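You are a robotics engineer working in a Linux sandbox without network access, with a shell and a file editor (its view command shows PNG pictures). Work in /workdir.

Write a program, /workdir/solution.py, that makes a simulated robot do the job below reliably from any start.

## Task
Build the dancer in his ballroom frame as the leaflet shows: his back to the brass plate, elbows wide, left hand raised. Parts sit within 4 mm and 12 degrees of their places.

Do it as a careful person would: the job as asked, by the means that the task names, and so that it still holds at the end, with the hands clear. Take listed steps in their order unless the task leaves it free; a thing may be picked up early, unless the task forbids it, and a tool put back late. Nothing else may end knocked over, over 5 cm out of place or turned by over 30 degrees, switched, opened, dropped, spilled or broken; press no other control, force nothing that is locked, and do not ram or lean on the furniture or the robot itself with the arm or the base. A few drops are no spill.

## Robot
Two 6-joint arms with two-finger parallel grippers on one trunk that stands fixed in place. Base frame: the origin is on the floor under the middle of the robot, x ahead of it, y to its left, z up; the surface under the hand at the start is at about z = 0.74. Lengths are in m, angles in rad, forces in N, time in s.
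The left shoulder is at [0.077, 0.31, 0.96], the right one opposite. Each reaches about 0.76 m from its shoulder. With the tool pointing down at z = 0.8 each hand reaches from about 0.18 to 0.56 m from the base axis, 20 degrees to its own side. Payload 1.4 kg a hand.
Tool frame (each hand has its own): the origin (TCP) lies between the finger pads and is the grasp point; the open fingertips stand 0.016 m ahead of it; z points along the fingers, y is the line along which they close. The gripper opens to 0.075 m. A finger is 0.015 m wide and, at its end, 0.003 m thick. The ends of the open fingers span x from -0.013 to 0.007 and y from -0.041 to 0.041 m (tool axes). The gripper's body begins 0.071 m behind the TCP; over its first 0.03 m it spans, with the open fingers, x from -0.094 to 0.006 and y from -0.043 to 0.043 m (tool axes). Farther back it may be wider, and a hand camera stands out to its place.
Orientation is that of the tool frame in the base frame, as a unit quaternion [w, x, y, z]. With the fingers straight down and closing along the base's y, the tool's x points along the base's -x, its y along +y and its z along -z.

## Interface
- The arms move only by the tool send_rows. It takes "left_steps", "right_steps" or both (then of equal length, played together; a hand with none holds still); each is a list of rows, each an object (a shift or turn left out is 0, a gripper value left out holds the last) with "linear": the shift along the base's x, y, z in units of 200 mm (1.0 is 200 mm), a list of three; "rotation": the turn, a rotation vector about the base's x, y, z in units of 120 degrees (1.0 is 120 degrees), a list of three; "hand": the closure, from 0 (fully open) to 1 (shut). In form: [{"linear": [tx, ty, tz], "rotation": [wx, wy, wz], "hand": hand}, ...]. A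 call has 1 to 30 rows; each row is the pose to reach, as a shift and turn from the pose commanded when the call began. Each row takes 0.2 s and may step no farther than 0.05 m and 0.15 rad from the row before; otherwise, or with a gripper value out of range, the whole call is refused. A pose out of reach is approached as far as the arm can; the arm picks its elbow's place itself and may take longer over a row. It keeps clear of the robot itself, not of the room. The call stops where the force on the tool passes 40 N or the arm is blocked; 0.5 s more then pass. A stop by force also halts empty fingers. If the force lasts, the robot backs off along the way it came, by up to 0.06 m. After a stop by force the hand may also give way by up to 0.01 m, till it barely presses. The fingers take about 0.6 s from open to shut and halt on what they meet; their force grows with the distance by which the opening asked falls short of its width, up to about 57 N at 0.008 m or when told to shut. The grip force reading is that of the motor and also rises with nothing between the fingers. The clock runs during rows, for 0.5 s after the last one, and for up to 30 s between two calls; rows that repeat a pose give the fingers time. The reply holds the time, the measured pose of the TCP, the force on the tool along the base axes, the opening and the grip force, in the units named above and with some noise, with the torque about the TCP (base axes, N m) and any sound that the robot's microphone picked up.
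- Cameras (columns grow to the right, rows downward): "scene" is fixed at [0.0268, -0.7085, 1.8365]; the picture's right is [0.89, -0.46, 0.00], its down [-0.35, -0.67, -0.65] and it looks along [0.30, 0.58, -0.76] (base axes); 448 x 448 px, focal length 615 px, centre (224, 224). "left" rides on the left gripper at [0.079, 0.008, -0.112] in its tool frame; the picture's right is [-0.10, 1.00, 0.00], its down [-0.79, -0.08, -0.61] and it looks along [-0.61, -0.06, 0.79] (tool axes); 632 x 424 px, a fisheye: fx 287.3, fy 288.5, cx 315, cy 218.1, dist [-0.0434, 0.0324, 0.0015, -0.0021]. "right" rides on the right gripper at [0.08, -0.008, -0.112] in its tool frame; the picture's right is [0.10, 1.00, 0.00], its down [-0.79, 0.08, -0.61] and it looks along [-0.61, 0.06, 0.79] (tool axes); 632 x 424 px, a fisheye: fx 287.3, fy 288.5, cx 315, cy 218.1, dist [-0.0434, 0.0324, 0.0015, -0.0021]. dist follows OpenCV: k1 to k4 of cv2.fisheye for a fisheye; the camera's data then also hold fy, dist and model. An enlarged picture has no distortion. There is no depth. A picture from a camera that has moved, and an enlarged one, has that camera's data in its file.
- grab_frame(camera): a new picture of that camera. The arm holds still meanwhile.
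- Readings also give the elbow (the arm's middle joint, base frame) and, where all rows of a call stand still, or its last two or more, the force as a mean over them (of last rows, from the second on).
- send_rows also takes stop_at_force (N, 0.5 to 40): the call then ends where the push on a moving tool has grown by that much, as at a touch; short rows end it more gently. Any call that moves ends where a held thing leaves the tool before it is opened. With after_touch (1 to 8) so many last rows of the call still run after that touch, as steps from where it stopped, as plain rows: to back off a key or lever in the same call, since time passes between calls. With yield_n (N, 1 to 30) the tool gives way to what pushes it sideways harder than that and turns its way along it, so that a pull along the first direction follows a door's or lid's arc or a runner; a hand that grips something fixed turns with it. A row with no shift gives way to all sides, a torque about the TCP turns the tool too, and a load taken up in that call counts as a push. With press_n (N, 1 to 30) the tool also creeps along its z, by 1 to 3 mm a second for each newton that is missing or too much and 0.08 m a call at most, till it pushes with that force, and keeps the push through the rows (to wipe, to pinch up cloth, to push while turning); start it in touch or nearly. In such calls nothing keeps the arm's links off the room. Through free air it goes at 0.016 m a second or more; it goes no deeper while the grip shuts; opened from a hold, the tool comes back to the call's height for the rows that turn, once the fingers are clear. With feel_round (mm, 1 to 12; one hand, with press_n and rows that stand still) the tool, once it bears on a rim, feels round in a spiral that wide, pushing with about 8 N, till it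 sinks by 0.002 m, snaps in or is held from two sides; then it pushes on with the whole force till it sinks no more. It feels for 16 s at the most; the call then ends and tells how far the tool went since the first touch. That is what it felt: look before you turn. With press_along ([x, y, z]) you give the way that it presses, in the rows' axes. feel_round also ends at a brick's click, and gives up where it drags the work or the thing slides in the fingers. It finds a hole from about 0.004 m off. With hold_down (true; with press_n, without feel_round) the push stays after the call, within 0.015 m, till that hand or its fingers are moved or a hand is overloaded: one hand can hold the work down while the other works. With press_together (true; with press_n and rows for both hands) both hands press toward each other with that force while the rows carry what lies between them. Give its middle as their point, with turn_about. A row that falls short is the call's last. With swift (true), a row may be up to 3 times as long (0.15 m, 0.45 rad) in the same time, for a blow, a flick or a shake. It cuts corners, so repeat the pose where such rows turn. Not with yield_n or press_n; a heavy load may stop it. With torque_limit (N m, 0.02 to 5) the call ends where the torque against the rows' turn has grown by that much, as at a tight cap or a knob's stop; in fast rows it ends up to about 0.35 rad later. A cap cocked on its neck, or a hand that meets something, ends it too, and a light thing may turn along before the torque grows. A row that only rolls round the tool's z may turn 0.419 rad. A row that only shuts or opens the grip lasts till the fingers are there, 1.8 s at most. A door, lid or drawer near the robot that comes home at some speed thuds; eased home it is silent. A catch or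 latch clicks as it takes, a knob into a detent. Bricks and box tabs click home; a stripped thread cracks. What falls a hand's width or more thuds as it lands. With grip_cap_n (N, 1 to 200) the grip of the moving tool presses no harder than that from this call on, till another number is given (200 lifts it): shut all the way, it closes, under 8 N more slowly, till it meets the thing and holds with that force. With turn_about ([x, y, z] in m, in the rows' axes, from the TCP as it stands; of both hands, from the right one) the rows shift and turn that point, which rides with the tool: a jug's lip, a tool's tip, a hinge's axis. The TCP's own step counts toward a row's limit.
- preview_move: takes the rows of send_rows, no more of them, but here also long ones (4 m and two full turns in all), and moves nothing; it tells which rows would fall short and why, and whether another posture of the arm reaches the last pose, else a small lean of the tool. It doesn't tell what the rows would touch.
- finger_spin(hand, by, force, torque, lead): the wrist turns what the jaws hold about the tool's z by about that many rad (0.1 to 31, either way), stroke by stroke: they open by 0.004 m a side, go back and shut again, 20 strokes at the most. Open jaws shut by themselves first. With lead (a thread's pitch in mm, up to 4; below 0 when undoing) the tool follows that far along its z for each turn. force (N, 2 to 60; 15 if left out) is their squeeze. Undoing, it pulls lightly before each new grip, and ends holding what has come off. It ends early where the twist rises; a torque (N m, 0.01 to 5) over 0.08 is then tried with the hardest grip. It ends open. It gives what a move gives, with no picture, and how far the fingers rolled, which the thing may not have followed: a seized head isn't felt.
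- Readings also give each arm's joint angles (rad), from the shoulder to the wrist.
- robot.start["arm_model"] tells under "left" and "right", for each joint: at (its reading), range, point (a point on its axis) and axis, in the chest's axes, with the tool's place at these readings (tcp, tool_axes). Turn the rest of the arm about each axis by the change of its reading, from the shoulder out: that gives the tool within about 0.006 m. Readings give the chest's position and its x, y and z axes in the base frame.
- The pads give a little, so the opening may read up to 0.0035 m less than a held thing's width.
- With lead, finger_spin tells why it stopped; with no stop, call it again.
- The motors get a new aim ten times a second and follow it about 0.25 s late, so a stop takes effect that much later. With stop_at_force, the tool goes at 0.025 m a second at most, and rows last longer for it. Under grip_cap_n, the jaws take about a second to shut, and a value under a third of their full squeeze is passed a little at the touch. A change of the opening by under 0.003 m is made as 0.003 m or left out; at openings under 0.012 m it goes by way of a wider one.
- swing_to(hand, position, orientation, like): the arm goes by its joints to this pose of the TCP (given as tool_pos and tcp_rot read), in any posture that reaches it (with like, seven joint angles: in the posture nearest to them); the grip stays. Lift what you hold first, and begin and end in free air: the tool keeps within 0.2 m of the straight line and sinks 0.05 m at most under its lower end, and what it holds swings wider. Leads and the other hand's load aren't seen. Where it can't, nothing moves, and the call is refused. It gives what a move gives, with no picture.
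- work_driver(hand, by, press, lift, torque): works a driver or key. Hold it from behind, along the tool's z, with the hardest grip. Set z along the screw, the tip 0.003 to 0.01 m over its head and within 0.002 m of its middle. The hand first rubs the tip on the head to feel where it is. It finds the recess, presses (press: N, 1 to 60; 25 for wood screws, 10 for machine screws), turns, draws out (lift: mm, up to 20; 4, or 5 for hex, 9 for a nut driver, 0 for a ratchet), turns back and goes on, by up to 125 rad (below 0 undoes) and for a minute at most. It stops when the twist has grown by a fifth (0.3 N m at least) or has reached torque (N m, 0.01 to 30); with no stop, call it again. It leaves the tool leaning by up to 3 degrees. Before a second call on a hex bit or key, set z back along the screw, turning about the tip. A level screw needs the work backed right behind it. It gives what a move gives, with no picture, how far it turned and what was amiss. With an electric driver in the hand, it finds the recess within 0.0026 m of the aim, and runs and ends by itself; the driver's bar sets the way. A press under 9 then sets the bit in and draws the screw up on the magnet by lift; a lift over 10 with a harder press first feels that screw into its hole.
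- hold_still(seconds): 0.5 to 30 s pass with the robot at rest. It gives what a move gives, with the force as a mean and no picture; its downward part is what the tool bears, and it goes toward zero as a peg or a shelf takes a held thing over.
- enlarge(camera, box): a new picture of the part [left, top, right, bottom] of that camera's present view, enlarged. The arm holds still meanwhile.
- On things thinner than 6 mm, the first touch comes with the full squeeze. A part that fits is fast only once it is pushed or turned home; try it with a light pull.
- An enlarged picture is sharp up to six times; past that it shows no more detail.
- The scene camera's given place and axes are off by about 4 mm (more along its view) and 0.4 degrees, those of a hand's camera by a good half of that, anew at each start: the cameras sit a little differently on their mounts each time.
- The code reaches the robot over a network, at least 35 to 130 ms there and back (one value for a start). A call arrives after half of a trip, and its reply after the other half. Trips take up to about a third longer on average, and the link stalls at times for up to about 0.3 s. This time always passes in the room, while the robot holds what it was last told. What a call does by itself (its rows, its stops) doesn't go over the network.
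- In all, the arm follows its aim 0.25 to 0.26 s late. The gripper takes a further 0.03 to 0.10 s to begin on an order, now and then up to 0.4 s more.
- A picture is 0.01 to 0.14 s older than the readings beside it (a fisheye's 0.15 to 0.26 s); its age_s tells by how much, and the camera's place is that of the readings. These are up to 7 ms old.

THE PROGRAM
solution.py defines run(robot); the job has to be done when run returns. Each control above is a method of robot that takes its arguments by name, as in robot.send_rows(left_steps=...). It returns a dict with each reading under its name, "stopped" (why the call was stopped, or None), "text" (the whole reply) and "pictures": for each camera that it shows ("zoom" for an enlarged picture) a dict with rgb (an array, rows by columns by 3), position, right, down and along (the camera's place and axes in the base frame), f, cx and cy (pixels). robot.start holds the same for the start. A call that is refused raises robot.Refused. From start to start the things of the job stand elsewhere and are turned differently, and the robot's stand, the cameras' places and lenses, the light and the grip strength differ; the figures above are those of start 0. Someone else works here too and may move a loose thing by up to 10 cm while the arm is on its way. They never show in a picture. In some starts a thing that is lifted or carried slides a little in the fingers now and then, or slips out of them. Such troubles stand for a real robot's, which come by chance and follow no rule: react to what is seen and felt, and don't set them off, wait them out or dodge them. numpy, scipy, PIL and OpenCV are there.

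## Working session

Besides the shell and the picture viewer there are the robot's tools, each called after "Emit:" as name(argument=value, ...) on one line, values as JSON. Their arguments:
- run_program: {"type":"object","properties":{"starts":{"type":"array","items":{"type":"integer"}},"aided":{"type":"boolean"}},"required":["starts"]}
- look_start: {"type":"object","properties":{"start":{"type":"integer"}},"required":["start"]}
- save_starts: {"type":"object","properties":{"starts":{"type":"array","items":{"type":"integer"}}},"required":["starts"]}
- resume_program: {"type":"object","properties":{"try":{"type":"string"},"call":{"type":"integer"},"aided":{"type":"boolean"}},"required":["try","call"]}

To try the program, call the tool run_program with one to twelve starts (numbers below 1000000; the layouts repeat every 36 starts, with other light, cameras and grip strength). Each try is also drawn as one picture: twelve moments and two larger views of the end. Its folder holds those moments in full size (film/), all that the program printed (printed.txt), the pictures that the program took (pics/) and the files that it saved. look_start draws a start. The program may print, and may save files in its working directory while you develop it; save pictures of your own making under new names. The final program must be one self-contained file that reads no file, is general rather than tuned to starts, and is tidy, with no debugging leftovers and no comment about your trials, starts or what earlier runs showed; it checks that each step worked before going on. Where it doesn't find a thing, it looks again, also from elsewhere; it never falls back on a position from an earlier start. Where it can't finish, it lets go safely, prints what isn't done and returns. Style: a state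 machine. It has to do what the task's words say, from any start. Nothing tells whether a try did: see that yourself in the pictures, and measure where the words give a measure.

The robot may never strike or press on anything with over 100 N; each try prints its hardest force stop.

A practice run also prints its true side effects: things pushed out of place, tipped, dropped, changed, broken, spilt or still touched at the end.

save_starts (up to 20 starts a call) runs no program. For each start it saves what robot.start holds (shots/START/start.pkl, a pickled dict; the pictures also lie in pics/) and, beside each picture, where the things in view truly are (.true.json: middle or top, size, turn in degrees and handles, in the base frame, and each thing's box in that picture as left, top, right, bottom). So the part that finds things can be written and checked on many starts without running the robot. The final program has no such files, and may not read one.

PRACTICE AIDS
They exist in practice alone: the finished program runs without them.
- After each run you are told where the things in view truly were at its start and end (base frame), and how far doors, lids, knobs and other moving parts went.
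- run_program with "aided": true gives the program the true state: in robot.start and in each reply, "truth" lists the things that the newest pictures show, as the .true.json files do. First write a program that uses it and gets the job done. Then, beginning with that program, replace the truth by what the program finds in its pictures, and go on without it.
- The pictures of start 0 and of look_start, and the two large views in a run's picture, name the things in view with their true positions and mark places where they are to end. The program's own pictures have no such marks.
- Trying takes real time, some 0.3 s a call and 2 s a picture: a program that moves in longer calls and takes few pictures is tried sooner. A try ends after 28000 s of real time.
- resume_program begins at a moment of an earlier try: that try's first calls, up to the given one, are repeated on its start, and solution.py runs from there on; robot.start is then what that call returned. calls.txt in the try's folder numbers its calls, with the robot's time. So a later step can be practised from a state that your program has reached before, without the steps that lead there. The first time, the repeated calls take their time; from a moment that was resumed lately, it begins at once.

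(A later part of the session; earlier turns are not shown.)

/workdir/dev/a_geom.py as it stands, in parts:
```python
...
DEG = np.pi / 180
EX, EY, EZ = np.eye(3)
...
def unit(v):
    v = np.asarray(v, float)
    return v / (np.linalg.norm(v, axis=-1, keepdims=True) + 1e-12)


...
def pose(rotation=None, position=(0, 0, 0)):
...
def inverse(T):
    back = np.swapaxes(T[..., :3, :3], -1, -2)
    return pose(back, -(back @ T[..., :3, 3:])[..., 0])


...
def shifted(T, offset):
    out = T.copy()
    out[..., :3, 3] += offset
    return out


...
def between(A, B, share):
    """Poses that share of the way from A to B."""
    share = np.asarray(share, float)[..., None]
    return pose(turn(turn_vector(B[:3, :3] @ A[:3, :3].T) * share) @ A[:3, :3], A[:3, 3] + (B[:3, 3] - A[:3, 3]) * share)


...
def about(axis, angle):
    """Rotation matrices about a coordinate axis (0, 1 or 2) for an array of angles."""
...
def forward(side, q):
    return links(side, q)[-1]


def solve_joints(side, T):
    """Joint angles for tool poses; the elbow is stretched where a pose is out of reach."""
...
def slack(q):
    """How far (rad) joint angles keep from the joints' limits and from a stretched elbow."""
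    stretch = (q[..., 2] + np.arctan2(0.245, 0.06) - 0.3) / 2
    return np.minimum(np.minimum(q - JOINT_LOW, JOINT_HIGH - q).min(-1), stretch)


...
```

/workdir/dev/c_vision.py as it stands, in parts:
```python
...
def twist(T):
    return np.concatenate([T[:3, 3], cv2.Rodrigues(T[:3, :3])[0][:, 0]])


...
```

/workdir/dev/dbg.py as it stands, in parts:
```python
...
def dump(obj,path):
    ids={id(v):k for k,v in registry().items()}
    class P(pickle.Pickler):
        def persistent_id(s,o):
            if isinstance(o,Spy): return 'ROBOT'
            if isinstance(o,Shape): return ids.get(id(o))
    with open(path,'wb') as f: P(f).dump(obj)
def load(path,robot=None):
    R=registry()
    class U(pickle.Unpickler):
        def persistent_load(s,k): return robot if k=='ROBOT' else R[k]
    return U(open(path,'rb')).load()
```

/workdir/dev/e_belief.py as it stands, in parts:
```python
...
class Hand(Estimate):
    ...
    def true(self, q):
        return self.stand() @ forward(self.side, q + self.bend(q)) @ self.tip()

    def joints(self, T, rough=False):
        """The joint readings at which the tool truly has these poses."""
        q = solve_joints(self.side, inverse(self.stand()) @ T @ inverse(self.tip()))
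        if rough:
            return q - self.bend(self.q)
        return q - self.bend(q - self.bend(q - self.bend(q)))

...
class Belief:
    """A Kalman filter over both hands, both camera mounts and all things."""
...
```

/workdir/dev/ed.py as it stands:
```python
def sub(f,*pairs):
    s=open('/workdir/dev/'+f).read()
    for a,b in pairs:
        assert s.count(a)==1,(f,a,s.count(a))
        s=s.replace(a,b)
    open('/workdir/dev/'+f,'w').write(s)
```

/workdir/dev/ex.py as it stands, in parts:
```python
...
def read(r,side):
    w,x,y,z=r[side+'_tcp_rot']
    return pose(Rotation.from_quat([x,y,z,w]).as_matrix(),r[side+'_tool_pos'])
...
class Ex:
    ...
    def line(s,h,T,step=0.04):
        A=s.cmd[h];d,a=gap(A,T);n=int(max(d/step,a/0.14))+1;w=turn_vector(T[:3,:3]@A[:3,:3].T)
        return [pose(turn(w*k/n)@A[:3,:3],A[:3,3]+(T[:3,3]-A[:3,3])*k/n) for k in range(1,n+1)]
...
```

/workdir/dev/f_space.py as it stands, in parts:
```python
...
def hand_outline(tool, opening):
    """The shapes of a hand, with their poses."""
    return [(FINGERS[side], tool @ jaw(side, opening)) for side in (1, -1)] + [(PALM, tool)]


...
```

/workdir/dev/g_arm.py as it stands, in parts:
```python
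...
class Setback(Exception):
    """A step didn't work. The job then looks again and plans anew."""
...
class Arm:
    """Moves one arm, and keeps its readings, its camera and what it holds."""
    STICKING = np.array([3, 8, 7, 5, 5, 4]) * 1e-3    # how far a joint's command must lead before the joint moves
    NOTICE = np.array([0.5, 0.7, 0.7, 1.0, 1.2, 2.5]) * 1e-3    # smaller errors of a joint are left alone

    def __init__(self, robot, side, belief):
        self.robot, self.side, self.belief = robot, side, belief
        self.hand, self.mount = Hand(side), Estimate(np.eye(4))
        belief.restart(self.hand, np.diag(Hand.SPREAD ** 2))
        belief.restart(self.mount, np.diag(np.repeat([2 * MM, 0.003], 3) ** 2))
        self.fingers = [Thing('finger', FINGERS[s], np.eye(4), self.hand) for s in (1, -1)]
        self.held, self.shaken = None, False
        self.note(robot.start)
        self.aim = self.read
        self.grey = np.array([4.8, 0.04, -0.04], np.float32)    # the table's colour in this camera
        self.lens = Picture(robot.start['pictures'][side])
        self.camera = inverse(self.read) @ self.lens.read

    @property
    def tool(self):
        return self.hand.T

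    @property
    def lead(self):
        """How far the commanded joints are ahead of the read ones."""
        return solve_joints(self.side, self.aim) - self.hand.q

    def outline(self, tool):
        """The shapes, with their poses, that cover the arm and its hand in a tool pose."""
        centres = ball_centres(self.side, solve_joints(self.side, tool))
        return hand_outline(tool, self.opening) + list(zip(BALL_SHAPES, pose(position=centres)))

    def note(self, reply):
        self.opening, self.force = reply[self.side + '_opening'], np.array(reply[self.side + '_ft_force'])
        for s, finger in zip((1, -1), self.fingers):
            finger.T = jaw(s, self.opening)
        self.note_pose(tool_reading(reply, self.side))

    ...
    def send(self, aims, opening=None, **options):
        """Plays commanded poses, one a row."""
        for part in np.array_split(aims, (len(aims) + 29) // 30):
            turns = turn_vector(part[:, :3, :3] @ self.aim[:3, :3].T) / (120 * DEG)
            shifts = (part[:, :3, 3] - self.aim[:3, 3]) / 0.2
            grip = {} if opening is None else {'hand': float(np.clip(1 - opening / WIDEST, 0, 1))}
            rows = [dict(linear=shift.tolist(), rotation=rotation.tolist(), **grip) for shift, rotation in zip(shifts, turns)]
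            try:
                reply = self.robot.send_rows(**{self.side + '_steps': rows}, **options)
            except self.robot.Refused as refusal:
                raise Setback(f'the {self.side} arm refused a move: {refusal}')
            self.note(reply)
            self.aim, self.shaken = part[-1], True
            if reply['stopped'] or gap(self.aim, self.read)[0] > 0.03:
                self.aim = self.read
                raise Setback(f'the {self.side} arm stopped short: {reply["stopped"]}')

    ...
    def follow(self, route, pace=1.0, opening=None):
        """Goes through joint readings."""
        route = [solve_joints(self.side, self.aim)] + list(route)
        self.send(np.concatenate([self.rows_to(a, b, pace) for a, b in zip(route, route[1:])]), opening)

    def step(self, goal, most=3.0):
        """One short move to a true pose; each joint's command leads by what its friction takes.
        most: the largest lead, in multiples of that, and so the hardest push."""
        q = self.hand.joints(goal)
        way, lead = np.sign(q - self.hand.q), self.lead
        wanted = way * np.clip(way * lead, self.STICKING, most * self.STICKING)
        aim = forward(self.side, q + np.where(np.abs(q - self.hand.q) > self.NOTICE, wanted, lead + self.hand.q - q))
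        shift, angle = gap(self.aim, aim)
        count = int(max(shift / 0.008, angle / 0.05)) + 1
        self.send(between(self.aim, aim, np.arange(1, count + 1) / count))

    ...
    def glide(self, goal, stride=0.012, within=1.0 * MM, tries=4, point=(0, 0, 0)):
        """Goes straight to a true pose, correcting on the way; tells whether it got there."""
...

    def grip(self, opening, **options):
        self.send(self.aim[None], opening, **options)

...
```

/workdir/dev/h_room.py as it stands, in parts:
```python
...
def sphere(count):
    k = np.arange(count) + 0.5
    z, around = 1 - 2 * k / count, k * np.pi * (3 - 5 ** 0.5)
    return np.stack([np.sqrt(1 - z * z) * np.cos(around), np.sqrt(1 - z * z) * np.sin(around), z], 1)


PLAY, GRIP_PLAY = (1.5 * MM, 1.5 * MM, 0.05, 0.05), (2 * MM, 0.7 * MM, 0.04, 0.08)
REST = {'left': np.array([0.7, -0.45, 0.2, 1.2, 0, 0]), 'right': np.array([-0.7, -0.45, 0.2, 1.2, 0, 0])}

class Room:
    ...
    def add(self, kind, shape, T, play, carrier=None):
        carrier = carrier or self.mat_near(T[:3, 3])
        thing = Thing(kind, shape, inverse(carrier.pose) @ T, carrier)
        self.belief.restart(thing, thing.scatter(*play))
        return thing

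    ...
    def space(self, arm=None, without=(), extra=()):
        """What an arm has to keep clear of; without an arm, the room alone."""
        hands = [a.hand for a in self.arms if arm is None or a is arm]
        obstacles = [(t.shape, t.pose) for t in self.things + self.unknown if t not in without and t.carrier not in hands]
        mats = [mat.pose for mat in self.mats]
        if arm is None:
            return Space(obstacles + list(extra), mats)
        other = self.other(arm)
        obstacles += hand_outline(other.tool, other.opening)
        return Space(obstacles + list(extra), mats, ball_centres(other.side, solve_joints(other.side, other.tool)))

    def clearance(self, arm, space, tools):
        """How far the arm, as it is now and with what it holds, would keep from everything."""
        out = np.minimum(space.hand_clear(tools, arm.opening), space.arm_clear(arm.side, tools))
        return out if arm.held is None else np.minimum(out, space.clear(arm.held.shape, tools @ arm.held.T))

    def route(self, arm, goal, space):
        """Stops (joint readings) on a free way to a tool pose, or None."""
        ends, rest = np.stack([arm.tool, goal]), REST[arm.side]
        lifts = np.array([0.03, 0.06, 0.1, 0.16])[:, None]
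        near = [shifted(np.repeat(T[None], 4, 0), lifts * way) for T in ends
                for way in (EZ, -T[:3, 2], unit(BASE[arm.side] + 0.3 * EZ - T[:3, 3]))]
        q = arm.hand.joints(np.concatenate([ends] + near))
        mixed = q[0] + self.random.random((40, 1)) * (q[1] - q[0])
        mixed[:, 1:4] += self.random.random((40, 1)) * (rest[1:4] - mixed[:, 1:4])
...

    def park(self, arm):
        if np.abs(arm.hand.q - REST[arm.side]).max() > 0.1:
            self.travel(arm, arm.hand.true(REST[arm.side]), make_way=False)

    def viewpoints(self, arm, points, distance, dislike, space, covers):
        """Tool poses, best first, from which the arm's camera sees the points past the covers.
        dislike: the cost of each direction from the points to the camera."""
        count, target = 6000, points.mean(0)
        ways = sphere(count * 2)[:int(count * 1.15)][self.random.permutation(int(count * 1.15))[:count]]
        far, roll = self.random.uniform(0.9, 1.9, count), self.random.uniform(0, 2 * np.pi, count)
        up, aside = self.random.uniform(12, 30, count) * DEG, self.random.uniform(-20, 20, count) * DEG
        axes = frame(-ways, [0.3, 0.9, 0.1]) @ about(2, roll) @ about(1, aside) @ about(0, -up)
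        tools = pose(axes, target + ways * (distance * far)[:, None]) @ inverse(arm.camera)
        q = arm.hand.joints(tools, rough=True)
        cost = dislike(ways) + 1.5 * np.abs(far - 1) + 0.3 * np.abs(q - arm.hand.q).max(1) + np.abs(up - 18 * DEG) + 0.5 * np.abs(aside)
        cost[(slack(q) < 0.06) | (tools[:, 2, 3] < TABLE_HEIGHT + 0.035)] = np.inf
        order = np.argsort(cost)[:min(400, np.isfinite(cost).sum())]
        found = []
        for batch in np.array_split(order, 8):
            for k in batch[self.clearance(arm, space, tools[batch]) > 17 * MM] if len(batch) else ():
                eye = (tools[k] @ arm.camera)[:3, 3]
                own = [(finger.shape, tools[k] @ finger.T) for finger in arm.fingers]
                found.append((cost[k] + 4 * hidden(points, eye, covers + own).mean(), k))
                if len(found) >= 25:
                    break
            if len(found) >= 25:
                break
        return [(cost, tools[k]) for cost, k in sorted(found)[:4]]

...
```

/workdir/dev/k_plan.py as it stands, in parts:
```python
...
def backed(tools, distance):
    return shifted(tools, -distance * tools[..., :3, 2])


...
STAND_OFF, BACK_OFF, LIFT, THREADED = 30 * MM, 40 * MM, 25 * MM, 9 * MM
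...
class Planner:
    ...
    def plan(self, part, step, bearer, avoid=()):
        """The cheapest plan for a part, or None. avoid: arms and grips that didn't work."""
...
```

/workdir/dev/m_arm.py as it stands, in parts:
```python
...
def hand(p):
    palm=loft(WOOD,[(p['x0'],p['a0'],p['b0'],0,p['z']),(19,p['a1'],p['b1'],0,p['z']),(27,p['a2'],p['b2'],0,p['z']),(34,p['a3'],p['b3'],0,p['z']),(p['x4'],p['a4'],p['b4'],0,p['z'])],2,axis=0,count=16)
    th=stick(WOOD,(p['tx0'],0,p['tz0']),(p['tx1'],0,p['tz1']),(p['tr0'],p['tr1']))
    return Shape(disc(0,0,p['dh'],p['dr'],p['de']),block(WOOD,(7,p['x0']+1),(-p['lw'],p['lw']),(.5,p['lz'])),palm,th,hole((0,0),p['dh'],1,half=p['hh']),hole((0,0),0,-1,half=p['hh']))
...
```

```bash
cd /workdir; python -c "import matplotlib; print(matplotlib.__version__)"; cat > dev/s1.py <<'EOF'
import pickle,numpy as np,cv2,sys
W,H=300,190
rows=[]
for S in (0,3):
    log=pickle.load(open(f'/workdir/runs/017_start{S}/servo.pkl','rb'))
    for side in('left','right'):
        for pi in(0,1):
            if (S,side,pi) in((3,'left',0),(3,'right',1)): continue
            L=[l for l in log if l[0]==side and l[1]==pi]
            qc=np.array([l[3] for l in L]);q=np.array([l[4] for l in L]);q0=qc[0].copy()
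            ims=[]
            for j in range(6):
                im=np.full((H,W,3),255,np.uint8)
                f=lambda k,v:(int(k*W/len(L)),int(H/2-v*1000*2.4))
                for v in range(-30,31,10): cv2.line(im,f(0,v/1000),f(len(L),v/1000),(225,225,225))
                for k in range(1,len(L)):
                    cv2.line(im,f(k-1,qc[k-1,j]-q0[j]),f(k,qc[k,j]-q0[j]),(200,200,120))
                    cv2.line(im,f(k-1,q[k-1,j]-q0[j]),f(k,q[k,j]-q0[j]),(0,0,0))
                    cv2.circle(im,f(k,qc[k,j]-q[k,j]),1,(0,0,255),-1)
                cv2.putText(im,f'{S} {side} {pi} j{j}',(2,12),0,0.4,(0,0,0));cv2.rectangle(im,(0,0),(W,H),(0,0,0))
                ims.append(im)
            rows.append(np.hstack(ims))
cv2.imwrite('/workdir/pics/t.png',np.vstack(rows))
EOF
python dev/s1.py
```

```text
Traceback (most recent call last):
  File "<string>", line 1, in <module>
    import matplotlib; print(matplotlib.__version__)
    ^^^^^^^^^^^^^^^^^
ModuleNotFoundError: No module named 'matplotlib'
```

View /workdir/pics/t.png

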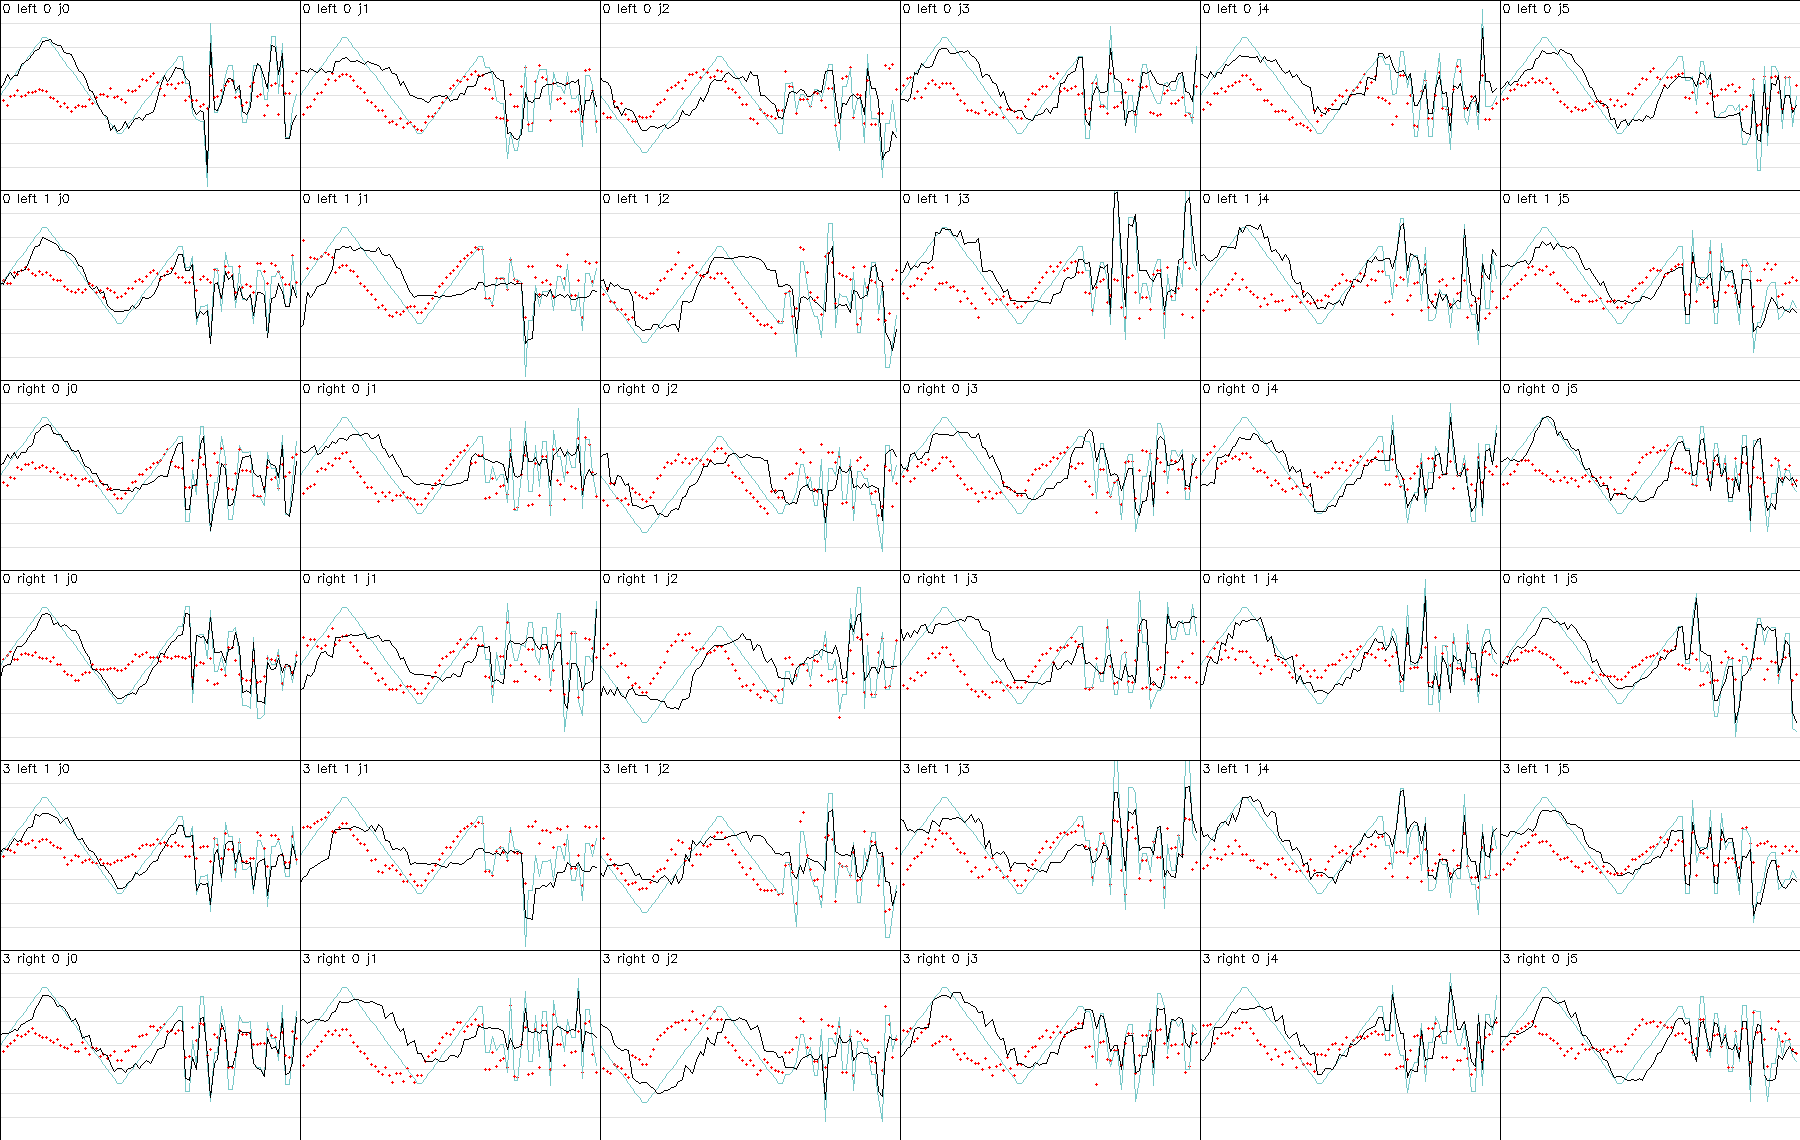

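```bash
cd /workdir; cat > solution.py <<'EOF'
import os
os.environ['OMP_NUM_THREADS']=os.environ['OPENBLAS_NUM_THREADS']='1'
import sys;sys.path.insert(0,'/workdir/dev')
from g_arm import *
import pickle
class Tap:
    def __init__(s,r): s.r=r;s.start=r.start;s.Refused=r.Refused
    def send_rows(s,**k): s.last=s.r.send_rows(**k);return s.last
def run(robot):
    robot=Tap(robot)
    B=Belief();arms=[Arm(robot,s,B) for s in('left','right')];rng=np.random.default_rng(1);log=[]
    A=np.array([10,22,20,14,14,12])*1e-3
    for arm,sg in zip(arms,(1,-1)):
        for pi,(p,inc) in enumerate((((0.33,0.36*sg,1.06),15),((0.5,0.36*sg,1.08),50))):
            if (sg,pi)==(-1,0): continue
            T=pose(about(1,np.pi-inc*DEG),p)
            q0=solve_joints(arm.side,T)
            arm.follow([q0]);qc=q0.copy()
            def go(qs,tag):
                arm.send(forward(arm.side,qs));log.append((arm.side,pi,tag,qs[-1].copy(),arm.hand.q.copy(),arm.force.copy(),robot.last[arm.side+'_joint angles']))
            for tag,amp,n,sgn in (('r10',1,10,[1,1,1,1,1,1]),('r10b',1,10,[1,1,-1,1,1,1]),('r20',1.5,20,[1,1,-1,1,1,1]),('r6',1.3,6,[1,1,-1,1,1,1]),('plain',0,1,[1]*6)):
                for k in range(10):
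                    qc=q0+rng.normal(size=6)*0.014
                    w=np.append(np.linspace(1,0.2,n)*(-1.)**np.arange(n),0)
                    go(qc+amp*w[:,None]*A*sgn,tag)
    print({k:(v if k not in('pictures','text') else type(v)) for k,v in robot.last.items()},list(robot.last['pictures']))
    pickle.dump(log,open('servo.pkl','wb'))
EOF
cat > dev/s2.py <<'EOF'
import pickle,sys,glob
from a_geom import *
np.set_printoptions(precision=1,suppress=True,linewidth=200)
for f in sorted(glob.glob(f'/workdir/runs/{sys.argv[1]}_*/servo.pkl')):
    log=pickle.load(open(f,'rb'))
    for key in dict.fromkeys(l[:3] for l in log):
        L=[l for l in log if l[:3]==key];qc=np.array([l[3] for l in L]);q=np.array([l[4] for l in L])
        d=(forward(key[0],qc)-forward(key[0],q))[:,:3,3]*1000
        print(f[-11:-10],key,'lead',(qc-q).mean(0)*1000,(qc-q).std(0)*1000,'pos',d.mean(0),d.std(0))
EOF
```

```text
(no output)
```

Emit:
run_program(starts=[0])

```text
start 0: the program ran to its end; ended at 409 s after 153 calls; force stops 0; side effects: none; picture: runs/018_start0/film.png
truly, at the start (base frame, m): figure plinth middle [0.384, 0.175, 0.822], turned -106.0 degrees; toy shoe middle [0.278, 0.451, 0.753], turned -116.0 degrees; toy shoe middle [0.339, 0.007, 0.755], turned -5.0 degrees; pelvis block middle [0.54, 0.38, 0.785], turned -90.0 degrees; chest block middle [0.54, -0.025, 0.795], turned -90.0 degrees; waist ring middle [0.368, 0.556, 0.751], turned 71.0 degrees; waist ring middle [0.277, -0.161, 0.751], turned -46.0 degrees; left scapula middle [0.44, 0.348, 0.754], turned -11.0 degrees; right scapula middle [0.457, -0.018, 0.775], turned -90.0 degrees; upper arm middle [0.388, 0.392, 0.757], turned 90.0 degrees; upper arm middle [0.388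, -0.027, 0.757], turned -90.0 degrees; raised forearm middle [0.459, 0.464, 0.777], turned -169.0 degrees; level forearm middle [0.352, -0.214, 0.749], turned -6.0 degrees; raised hand middle [0.459, 0.541, 0.766], turned 88.0 degrees; level hand middle [0.422, -0.187, 0.758], turned 45.0 degrees; neck ring middle [0.377, 0.463, 0.753], turned -58.0 degrees
truly, at the end (base frame, m): figure plinth middle [0.384, 0.175, 0.822], turned -106.0 degrees; toy shoe middle [0.278, 0.451, 0.753], turned -116.0 degrees; toy shoe middle [0.339, 0.007, 0.755], turned -5.0 degrees; pelvis block middle [0.54, 0.38, 0.785], turned -90.0 degrees; chest block middle [0.54, -0.025, 0.795], turned -90.0 degrees; waist ring middle [0.368, 0.556, 0.751], turned 71.0 degrees; waist ring middle [0.277, -0.161, 0.751], turned -46.0 degrees; left scapula middle [0.44, 0.348, 0.754], turned -11.0 degrees; right scapula middle [0.457, -0.018, 0.775], turned -90.0 degrees; upper arm middle [0.388, 0.392, 0.757], turned 90.0 degrees; upper arm middle [0.388, -0.027, 0.757], turned -90.0 degrees; raised forearm middle [0.459, 0.464, 0.777], turned -169.0 degrees; level forearm middle [0.352, -0.214, 0.749], turned -6.0 degrees; raised hand middle [0.459, 0.541, 0.766], turned 88.0 degrees; level hand middle [0.422, -0.187, 0.758], turned 45.0 degrees; neck ring middle [0.377, 0.463, 0.753], turned -58.0 degrees
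{'stopped': None, 'text': <class 'str'>, 'clock': 408.7, 'left_tool_pos': [0.4996, 0.3508, 1.0834], 'left_tcp_rot': [0.423, -0.002, 0.906, -0.006], 'left_ft_force': [0.3, 0.5, -0.2], 'left_ft_torque': [-0.03, -0.04, -0.04], 'left_opening': 0.0751, 'left_gripper_force': 0.1, 'left_joint angles': [-0.154, 0.079, 0.0, 1.538, 0.66, 1.445, -0.091], 'left_elbow': [0.1001, 0.306, 1.2231], 'right_tool_pos': [0.5055, -0.3489, 1.0733], 'right_tcp_rot': [0.419, -0.018, 0.908, 0.007], 'right_ft_force': [2.4, -0.4, -0.5], 'right_ft_torque': [0.02, 0.12, -0.08], 'right_opening': 0.0751, 'right_gripper_force': 0.1, 'right_joint angles': [-0.15, 0.099, 0.0, 1.552, 0.634, 1.429, -0.126], 'right_elbow': [0.1059, -0.3069, 1.2231], "right joints allow a turn about the tool's z of": [2.269, -1.92], 'chest position': [-0.0, 0.0, 0.9602], 'chest axes': [[1.0, 0.0, 0.0], [0.0, 1.0, 0.0], [0.0, 0.0, 1.0]], 'pictures': <class 'dict'>} []
```

```bash
cd /workdir/dev; python s2.py 018
```

```text
0 ('left', 0, 'r10') lead [ 0.6 -1.7 -0.9 -1.4 -1.3  0.8] [1.6 1.9 2.8 2.2 1.1 3. ] pos [0.3 0.  0.7] [0.4 0.5 0.5]
0 ('left', 0, 'r10b') lead [ 1.3 -1.9 -2.9 -0.8 -1.   0.7] [1.2 2.1 2.4 2.1 1.1 2.2] pos [0.4 0.3 1.2] [0.4 0.4 0.3]
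0 ('left', 0, 'r20') lead [ 1.4  0.4 -4.4 -0.9 -2.   1.9] [1.7 1.4 2.  1.5 1.7 1.5] pos [0.9 0.4 1.1] [0.4 0.5 0.4]
0 ('left', 0, 'r6') lead [ 1.3 -2.3 -1.5 -0.3 -1.4  0.3] [2.2 2.7 3.9 2.9 1.8 2.1] pos [0.  0.1 1. ] [0.6 0.6 0.6]
0 ('left', 0, 'plain') lead [ 2.  -2.   3.2 -1.8 -1.3  3. ] [4.6 7.8 7.7 7.3 6.7 4. ] pos [-0.4  0.4 -0.3] [1.5 1.7 2.5]
0 ('left', 1, 'r10') lead [ 0.3 -2.2 -0.  -2.3 -1.6 -0.5] [2.2 2.1 3.4 4.3 1.5 0.9] pos [ 0.2 -0.1  1.3] [0.7 0.9 1. ]
0 ('left', 1, 'r10b') lead [ 0.5 -1.8 -1.6 -1.4 -1.9 -0.1] [2.2 3.5 2.  2.9 2.1 1.4] pos [ 0.3 -0.1  1.6] [0.6 0.9 1.5]
0 ('left', 1, 'r20') lead [-0.2 -1.9 -0.9 -3.  -0.7  0.4] [1.  1.6 3.9 4.  1.6 1. ] pos [ 0.5 -0.1  1.6] [0.7 0.3 0.7]
0 ('left', 1, 'r6') lead [ 0.3 -3.6  0.7 -1.9 -1.   0.6] [1.6 4.7 4.3 3.9 2.7 1.8] pos [-0.2 -0.   1.5] [1.  0.6 1.7]
0 ('left', 1, 'plain') lead [ 0.5 -0.9 -4.1 -2.6 -3.6  0.3] [ 3.6 11.1 10.2  5.2  4.2  5.8] pos [ 0.9 -0.2  2.4] [2.6 1.4 4.8]
0 ('right', 1, 'r10') lead [-0.2 -2.1  2.  -4.6  1.6  1.3] [1.7 2.8 2.8 2.5 1.1 1.9] pos [0.3 0.2 0.8] [0.6 0.7 0.9]
0 ('right', 1, 'r10b') lead [-0.  -1.8  1.1 -2.8  0.3  0.3] [2.5 4.  3.7 4.9 2.4 1.7] pos [0.1 0.  0.8] [1.  0.8 1.7]
0 ('right', 1, 'r20') lead [-0.  -1.6 -0.2 -3.   1.1  0.4] [1.2 1.6 2.9 2.4 1.2 1.1] pos [0.4 0.1 1.2] [0.4 0.5 0.4]
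0 ('right', 1, 'r6') lead [-0.5 -1.9  1.3 -3.6  1.6 -0.5] [1.7 3.  2.3 2.2 1.3 1.8] pos [ 0.2 -0.   0.8] [0.5 0.7 1.3]
0 ('right', 1, 'plain') lead [ 1.9 -1.5 -2.9 -1.1 -1.7  0.8] [ 4.4 10.5  5.8 11.1  5.3  3.7] pos [0.4 0.5 2. ] [2.  2.1 5.8]
```

```bash
cd /workdir; cat > solution.py <<'EOF'
import os
os.environ['OMP_NUM_THREADS']=os.environ['OPENBLAS_NUM_THREADS']='1'
import sys;sys.path.insert(0,'/workdir/dev')
from g_arm import *
import pickle
def run(robot):
    B=Belief();arms=[Arm(robot,s,B) for s in('left','right')];rng=np.random.default_rng(1);log=[]
    A=np.array([9,20,-18,13,13,11])*1e-3
    for arm,sg in zip(arms,(1,-1)):
        for pi,(p,inc) in enumerate((((0.33,0.36*sg,1.06),15),((0.5,0.36*sg,1.08),50))):
            if (sg,pi)==(-1,0): continue
            T=pose(about(1,np.pi-inc*DEG),p)
            for amp in (0.6,0.8,1.0,1.2):
                arm.follow([solve_joints(arm.side,T)]);bias=np.zeros(6)
                for k in range(14):
                    goal=shifted(T,-EZ*0.003*min(max(k-2,0),9));qg=solve_joints(arm.side,goal)
                    w=np.array([1,-1,1,-1,.9,-.8,.7,-.5,0])*(-1)**k
                    c0=solve_joints(arm.side,arm.aim);c=qg+bias
                    cs=c0+(c-c0)*np.minimum(np.arange(1,10)/3,1)[:,None]
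                    arm.send(forward(arm.side,cs+amp*w[:,None]*A))
                    bias=bias+0.5*(qg-arm.hand.q)
                    log.append((arm.side,pi,amp,k,twist(inverse(shifted(np.eye(4),goal[:3,3]))@arm.read@pose(goal[:3,:3].T))))
                for s in (1,-1):
                    arm.send(forward(arm.side,c+s*amp*A)[None]);log.append((arm.side,pi,amp,-1,twist(inverse(shifted(np.eye(4),goal[:3,3]))@arm.read@pose(goal[:3,:3].T))))
    pickle.dump(log,open('servo.pkl','wb'))
EOF
cat > dev/s2.py <<'EOF'
import pickle,sys,glob
from a_geom import *
np.set_printoptions(precision=1,suppress=True,linewidth=250)
for f in sorted(glob.glob(f'/workdir/runs/{sys.argv[1]}_*/servo.pkl')):
    log=pickle.load(open(f,'rb'))
    for key in dict.fromkeys(l[:3] for l in log):
        L=[l for l in log if l[:3]==key];e=np.array([l[4] for l in L])*1000
        print(f[-11:-10],key,'lat',np.linalg.norm(e[:14,:2],axis=1),'zrms %.1f rot %.1f'%(np.sqrt(np.mean(e[2:14,2]**2)),np.sqrt(np.mean(e[2:14,3:]**2))),'peaks',e[14,:3],e[15,:3])
EOF
```

```text
(no output)
```

Emit:
run_program(starts=[3])

```text
start 3: the program ran to its end; ended at 436 s after 204 calls; force stops 0; side effects: none; picture: runs/019_start3/film.png
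truly, at the start (base frame, m): figure plinth middle [0.338, 0.177, 0.822], turned -12.0 degrees; toy shoe middle [0.204, 0.344, 0.755], turned 73.0 degrees; toy shoe middle [0.197, 0.005, 0.755], turned -115.0 degrees; pelvis block middle [0.492, 0.381, 0.782], turned -143.0 degrees; chest block middle [0.44, -0.01, 0.795], turned -88.0 degrees; waist ring middle [0.222, 0.439, 0.753], turned -90.0 degrees; waist ring middle [0.223, -0.069, 0.753], turned -88.0 degrees; left scapula middle [0.23, 0.246, 0.746], turned 163.0 degrees; right scapula middle [0.357, -0.006, 0.775], turned -88.0 degrees; upper arm middle [0.29, 0.391, 0.757], turned 90.0 degrees; upper arm middle [0.288, -0.019, 0.757], turned -88.0 degrees; raised forearm middle [0.351, 0.534, 0.777], turned 176.0 degrees; level forearm middle [0.326, -0.208, 0.749], turned -136.0 degrees; raised hand middle [0.383, 0.582, 0.758], turned 29.0 degrees; level hand middle [0.177, -0.121, 0.747], turned -97.0 degrees; neck ring middle [0.21, 0.586, 0.745], turned -58.0 degrees
truly, at the end (base frame, m): figure plinth middle [0.338, 0.177, 0.822], turned -12.0 degrees; toy shoe middle [0.204, 0.344, 0.755], turned 73.0 degrees; toy shoe middle [0.197, 0.005, 0.755], turned -115.0 degrees; pelvis block middle [0.492, 0.381, 0.782], turned -143.0 degrees; chest block middle [0.44, -0.01, 0.795], turned -88.0 degrees; waist ring middle [0.222, 0.439, 0.753], turned -90.0 degrees; waist ring middle [0.223, -0.069, 0.753], turned -88.0 degrees; left scapula middle [0.23, 0.246, 0.746], turned 163.0 degrees; right scapula middle [0.357, -0.006, 0.775], turned -88.0 degrees; upper arm middle [0.29, 0.391, 0.757], turned 90.0 degrees; upper arm middle [0.288, -0.019, 0.757], turned -88.0 degrees; raised forearm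 middle [0.351, 0.534, 0.777], turned 176.0 degrees; level forearm middle [0.326, -0.208, 0.749], turned -136.0 degrees; raised hand middle [0.383, 0.582, 0.758], turned 29.0 degrees; level hand middle [0.177, -0.121, 0.747], turned -97.0 degrees; neck ring middle [0.21, 0.586, 0.745], turned -58.0 degrees
```

```bash
cd /workdir/dev; python s2.py 019
```

```text
3 ('left', 0, 0.6) lat [0.2 0.2 0.2 0.2 0.3 0.7 0.4 0.4 0.7 0.4 0.6 0.1 0.1 0.8] zrms 0.6 rot 1.4 peaks [ 0.   0.6 -0.7] [ 0.6 -1.2 -0.4]
3 ('left', 0, 0.8) lat [0.6 0.8 0.2 0.6 1.4 1.4 0.2 0.5 0.3 0.4 0.3 0.3 0.1 0.8] zrms 0.5 rot 1.7 peaks [-0.7  2.  -1.3] [ 0.1 -1.7 -0.5]
3 ('left', 0, 1.0) lat [0.3 0.6 0.2 0.2 0.7 1.1 0.6 0.4 0.4 0.4 0.8 0.3 0.4 0.6] zrms 0.6 rot 2.2 peaks [ 0.3  3.6 -0.9] [-0.5 -2.7  0.5]
3 ('left', 0, 1.2) lat [0.2 0.4 0.4 0.4 0.8 0.3 0.4 0.3 0.6 0.6 1.  0.8 0.6 0.8] zrms 0.6 rot 2.0 peaks [-0.3  2.7 -1.1] [-0.3 -4.   0.3]
3 ('left', 1, 0.6) lat [1.2 0.6 0.8 0.7 0.5 0.7 0.4 1.  0.8 0.6 0.2 0.6 0.4 0.6] zrms 0.7 rot 1.6 peaks [-0.6  2.2 -1.3] [-0.3 -1.5 -0.7]
3 ('left', 1, 0.8) lat [0.6 0.7 0.2 0.7 1.  0.8 0.7 1.  0.3 0.3 0.1 0.5 0.1 0.5] zrms 0.6 rot 1.4 peaks [-0.5  3.4 -1.4] [-0.8 -1.5  0.1]
3 ('left', 1, 1.0) lat [0.9 1.  0.6 0.5 0.4 0.7 0.3 0.5 0.1 0.9 0.7 0.4 0.4 0.7] zrms 1.0 rot 2.0 peaks [-0.6  3.3 -2.3] [-1.4 -3.4 -0.3]
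3 ('left', 1, 1.2) lat [0.7 0.4 0.6 0.8 1.4 0.4 0.3 0.9 0.6 0.6 0.7 0.5 1.1 1.6] zrms 0.8 rot 1.6 peaks [ 0.9  4.6 -2.4] [-1.4 -4.5 -0. ]
3 ('right', 1, 0.6) lat [0.9 0.3 0.6 0.9 1.3 0.9 1.3 0.3 0.8 1.3 1.1 0.9 0.3 1.4] zrms 1.7 rot 3.0 peaks [-0.8  2.2 -2.2] [-1.  -1.2 -1.8]
3 ('right', 1, 0.8) lat [0.7 1.  0.5 0.8 1.  0.1 0.3 0.5 0.4 0.4 0.5 1.1 0.6 0.6] zrms 1.0 rot 2.1 peaks [ 0.2  3.  -2.7] [-0.6 -1.7 -2.2]
3 ('right', 1, 1.0) lat [0.9 0.5 0.7 0.7 0.6 0.8 0.9 0.2 0.4 0.5 0.4 0.1 0.6 0.7] zrms 1.1 rot 2.4 peaks [ 0.5  3.9 -3.2] [-2.1 -2.2 -0.8]
3 ('right', 1, 1.2) lat [0.3 1.1 0.5 0.7 0.7 1.  1.3 0.3 0.4 0.1 0.9 0.3 1.  0.3] zrms 1.0 rot 2.4 peaks [ 2.2  3.1 -1.8] [-1.  -4.9  1.8]
```

```bash
cd /workdir/dev
ls ../runs/016_start0/ck; cat > u1.py <<'EOF'
import os
os.environ['OMP_NUM_THREADS']=os.environ['OPENBLAS_NUM_THREADS']='1'
from l_job import *
import dbg
np.set_printoptions(precision=1,suppress=True,linewidth=200)
J,n=dbg.load('/workdir/runs/016_start0/ck/0302_recover.pkl');R=J.room;arm=J.arm
goal=backed(J.part.pose@J.plan.hold,BACK_OFF);sp=R.space(arm)
print(arm.opening,arm.tool[:3,3]*1000,arm.tool[:3,2],goal[:3,3]*1000,goal[:3,2],np.degrees(arm.hand.q),np.degrees(arm.hand.joints(goal)))
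ends=np.stack([arm.tool,goal]);print(R.clearance(arm,sp,ends)*1000)
for T in ends:
  for way in (EZ,-T[:3,2],unit(BASE[arm.side]+0.3*EZ-T[:3,3])):
    ts=shifted(np.repeat(T[None],8,0),np.arange(1,9)[:,None]*0.02*way);print(R.clearance(arm,sp,ts)*1000,slack(arm.hand.joints(ts)))
for k in range(5):
    t=time.time();r=R.route(arm,goal,sp);print(None if r is None else len(r),time.time()-t)
EOF
python u1.py
```

```text
0112_choose.pkl
0133_carry.pkl
0133_decide.pkl
0140_align.pkl
0187_choose.pkl
0211_decide.pkl
0225_decide.pkl
0248_carry.pkl
0248_decide.pkl
0254_align.pkl
0300_choose.pkl
0302_recover.pkl
0.0337 [379.9 146.8 836.7] [ 0.1  0.3 -1. ] [510.2 618.5 808.5] [ 0.8 -0.3 -0.5] [-39.6  32.   10.1  52.4  14.3  65.1] [ 47.8  54.3 -14.2  19.9 -53.2  56.5]
[ 2.4 10.9]
[ 2.4  2.4  2.4  2.4 18.1 25.  25.  25. ] [0.6 0.5 0.4 0.3 0.3 0.2 0.1 0. ]
[ 2.5  6.8 10.8 14.7 22.  25.  25.  25. ] [ 0.5  0.5  0.4  0.3  0.2  0.2  0.1 -0. ]
[10.6 -1.1 -1.2 14.7 25.  25.  25.  25. ] [0.6 0.6 0.5 0.5 0.4 0.4 0.3 0.3]
[13.5 19.6 25.  25.  25.  25.  25.  25. ] [0.4 0.4 0.4 0.3 0.3 0.3 0.2 0.2]
[19.6 25.  25.  25.  25.  25.  25.  25. ] [0.4 0.4 0.4 0.4 0.4 0.4 0.3 0.3]
[12.  24.7 25.  25.  25.  25.  25.  25. ] [0.4 0.5 0.5 0.6 0.6 0.6 0.6 0.6]
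None 1.2289700508117676
None 1.1655302047729492
3 2.3812167644500732
None 1.1239688396453857
None 1.081700086593628
```

```bash
cd /workdir/dev; cat > e1.py <<'EOF'
from ed import sub
import re
s=open('g_arm.py').read()
a=s.index("    def step(self, goal");b=s.index("    def grip(self")
s=s[:a]+'''    def glide(self, goal, pace=6 * MM, free=True):
        """Goes straight to a true pose, at a pace per row. The joints are rocked meanwhile by about what their friction
        takes, so that they follow closely and give way softly. In free air, what is left of the way tells their sag."""
        shift, angle = gap(self.tool, goal)
        count = int(max(shift, 0.12 * angle) / pace) + 1
        rows = np.arange(count + len(self.FADE))
        path = self.hand.joints(between(self.tool, goal, np.minimum((rows + 1) / count, 1)))
        rocking = np.append(np.ones(count), self.FADE) * (-1) ** rows[::-1] * (rows % 30 < 29)
        self.send(forward(self.side, path + self.sag + rocking[:, None] * self.ROCKING))
        if free:
            self.sag = np.clip(self.sag + 0.4 * (path[-1] - self.hand.q).clip(-0.005, 0.005), -0.008, 0.008)

'''+s[b:]
open('g_arm.py','w').write(s)
sub('g_arm.py',
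('''    STICKING = np.array([3, 8, 7, 5, 5, 4]) * 1e-3    # how far a joint's command must lead before the joint moves
    NOTICE = np.array([0.5, 0.7, 0.7, 1.0, 1.2, 2.5]) * 1e-3    # smaller errors of a joint are left alone
''','''    ROCKING, FADE = np.array([6, 16, -14.5, 10, -8.5, 7]) * 1e-3, [1, 1, 0.95, 0.85, 0.7, 0.5, 0]
'''),
("self.held, self.shaken = None, False","self.held, self.shaken, self.sag = None, False, np.zeros(6)"),
('''    @property
    def lead(self):
        """How far the commanded joints are ahead of the read ones."""
        return solve_joints(self.side, self.aim) - self.hand.q

''',''),
("return hand_outline(tool, self.opening) + list(","return hand_outline(tool, self.opening) + [(RAILS, tool)] + list("),
("for part in np.array_split(aims, (len(aims) + 29) // 30):","for part in np.split(aims, range(30, len(aims), 30)):"),
("self.opening, self.force = reply[self.side + '_opening'], np.array(reply[self.side + '_ft_force'])","self.opening = reply[self.side + '_opening']"),
)
s=open('h_room.py').read()
a=s.index("    def route(self");b=s.index("    def park(self")
s=s[:a]+'''    def way_out(self, arm, tool, space):
        """The pose in the open that is safest to reach in a straight line from a tool pose, or the one nearest to that."""
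        start = self.clearance(arm, space, tool[None])[0]
        best = 100 * max(OPEN - start, 0), tool
        ways = np.concatenate([[EZ, -tool[:3, 2]], sphere(50)[:35]])
        costs, least = np.zeros(len(ways)), min(slack(arm.hand.joints(tool)), 0.04) - 0.01
        for distance in np.arange(5, 180, 5) * MM:
            if not len(ways) or costs.min() >= best[0]:
                break
            tools = pose(tool[:3, :3], tool[:3, 3] + ways * distance)
            clear = self.clearance(arm, space, tools)
            costs += 5 * MM * (1 + 3 * np.exp(-(clear - min(start, 0)) / (3 * MM)))
            costs[(clear < min(start, 4 * MM) - 1.2 * MM) | (slack(arm.hand.joints(tools, rough=True)) < least)] = np.inf
            total = costs + 100 * (OPEN - clear).clip(0)
            if total.min() < best[0]:
                best = total.min(), tools[total.argmin()]
            ways, costs = ways[costs < best[0]], costs[costs < best[0]]
        return best[1]

    def route(self, arm, goal, space):
        """Stops (joint readings) on a free way to a tool pose, or None."""
        ends, rest = np.stack([arm.tool, goal]), REST[arm.side]
        lifts = np.array([0.03, 0.06, 0.1, 0.16, 0.24])[:, None]
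        near = [pose(T[:3, :3], T[:3, 3] + lifts * way) for T in ends
                for way in (EZ, -T[:3, 2], unit(BASE[arm.side] + 0.3 * EZ - T[:3, 3]))]
        q = arm.hand.joints(np.concatenate([ends] + near))
        mixed = q[0] + self.random.random((60, 1)) * (q[1] - q[0])
        mixed[:, 1:4] += self.random.random((60, 1)) * (rest[1:4] - mixed[:, 1:4])
        q = np.concatenate([q, mixed + self.random.normal(size=(60, 6)) * 0.18, [rest]])
        tools = arm.hand.true(q)
        clear = self.clearance(arm, space, tools)
        keep = (slack(q) > 0.03) & (clear > min(clear[:2].min() + 4 * MM, 22 * MM))
        keep[:2] = True
        q, tools = q[keep], tools[keep]
        shifts, turns = gap(tools[:, None], tools)
        costs = np.maximum(np.maximum(shifts / 0.045, turns / 0.14), np.abs(q[:, None] - q).max(-1) / 0.14) + 3
        checked = set()
        for _ in range(400):
            before = dijkstra(costs, indices=0, return_predecessors=True)[1]
            if before[1] < 0:
                return None
            path = [1]
            while path[0]:
                path.insert(0, before[path[0]])
            for a, b in zip(path, path[1:]):
                if (a, b) not in checked:
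                    on_way = arm.hand.true(np.linspace(q[a], q[b], int(costs[a, b] * 4)))
                    shift, angle = gap(on_way[:, None], ends)
                    needed = np.minimum((clear[:2] - 4 * MM + 0.1 * (shift + 0.05 * angle)).min(1), 18 * MM)
                    if (self.clearance(arm, space, on_way) < needed).any():
                        costs[a, b] = costs[b, a] = 0
                        break
                    checked.add((a, b))
            else:
                return q[path[1:]]
        return None

    def withdraw(self, arm):
        """Takes a hand into the open."""
        tool = self.way_out(arm, arm.tool, self.space(arm))
        if gap(tool, arm.tool)[0] > 1 * MM:
            arm.glide(tool, 8 * MM)

    def travel(self, arm, goal, make_way=True):
        """Takes an arm to a tool pose, or to the open before it; the other arm makes way where it has to."""
        self.withdraw(arm)
        for attempt in range(3):
            space = self.space(arm)
            blocked = self.clearance(arm, space, goal[None]) < np.minimum(self.clearance(arm, self.space(), goal[None]), OPEN) - 2 * MM
            stops = None if make_way and blocked[0] and not attempt else self.route(arm, self.way_out(arm, goal, space), space)
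            if stops is not None:
                return arm.follow(stops, 1.0 if arm.held is None else 0.8)
            if make_way:
                self.park(self.other(arm))
        raise Setback(f'no free way for the {arm.side} arm')

'''+s[b:]
open('h_room.py','w').write(s)
sub('h_room.py',
("REST = {","OPEN = 17 * MM    # the clearance that quick moves need\nREST = {"),
("self.clearance(arm, space, tools[batch]) > 17 * MM]","self.clearance(arm, space, tools[batch]) > OPEN + 2 * MM]"),
('''        other = self.other(arm)
        covers = [''','''        self.withdraw(arm)
        other = self.other(arm)
        covers = ['''),
)
EOF
python e1.py; cat > u1.py <<'EOF'
import os
os.environ['OMP_NUM_THREADS']=os.environ['OPENBLAS_NUM_THREADS']='1'
from l_job import *
import dbg
np.set_printoptions(precision=1,suppress=True,linewidth=200)
J,n=dbg.load('/workdir/runs/016_start0/ck/0302_recover.pkl');R=J.room;arm=J.arm
goal=backed(J.part.pose@J.plan.hold,BACK_OFF);sp=R.space(arm)
R.clearance(arm,sp,goal[None])
for T in (arm.tool,goal):
    t=time.time();o=R.way_out(arm,T,sp);print((o-T)[:3,3]*1000,R.clearance(arm,sp,between(T,o,np.linspace(0,1,10)))*1000,time.time()-t)
arm.hand.q=arm.hand.joints(R.way_out(arm,arm.tool,sp));arm.hand.T=arm.hand.true(arm.hand.q)
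for k in range(5):
    t=time.time();r=R.route(arm,o,sp);print(None if r is None else len(r),time.time()-t)
EOF
python u1.py
```

```text
[ -9.6 -21.9   7.5] [ 2.4  2.4  3.6  4.2  6.8  8.1 10.8 12.9 14.7 17.3] 0.06655526161193848
[2.3 9.6 1.4] [10.9 13.5 13.5 14.5 16.  16.  18.6 18.6 18.6 20.7] 0.04262876510620117
3 3.8780245780944824
3 2.497406482696533
3 1.4979884624481201
3 1.7354764938354492
3 3.653080940246582
```

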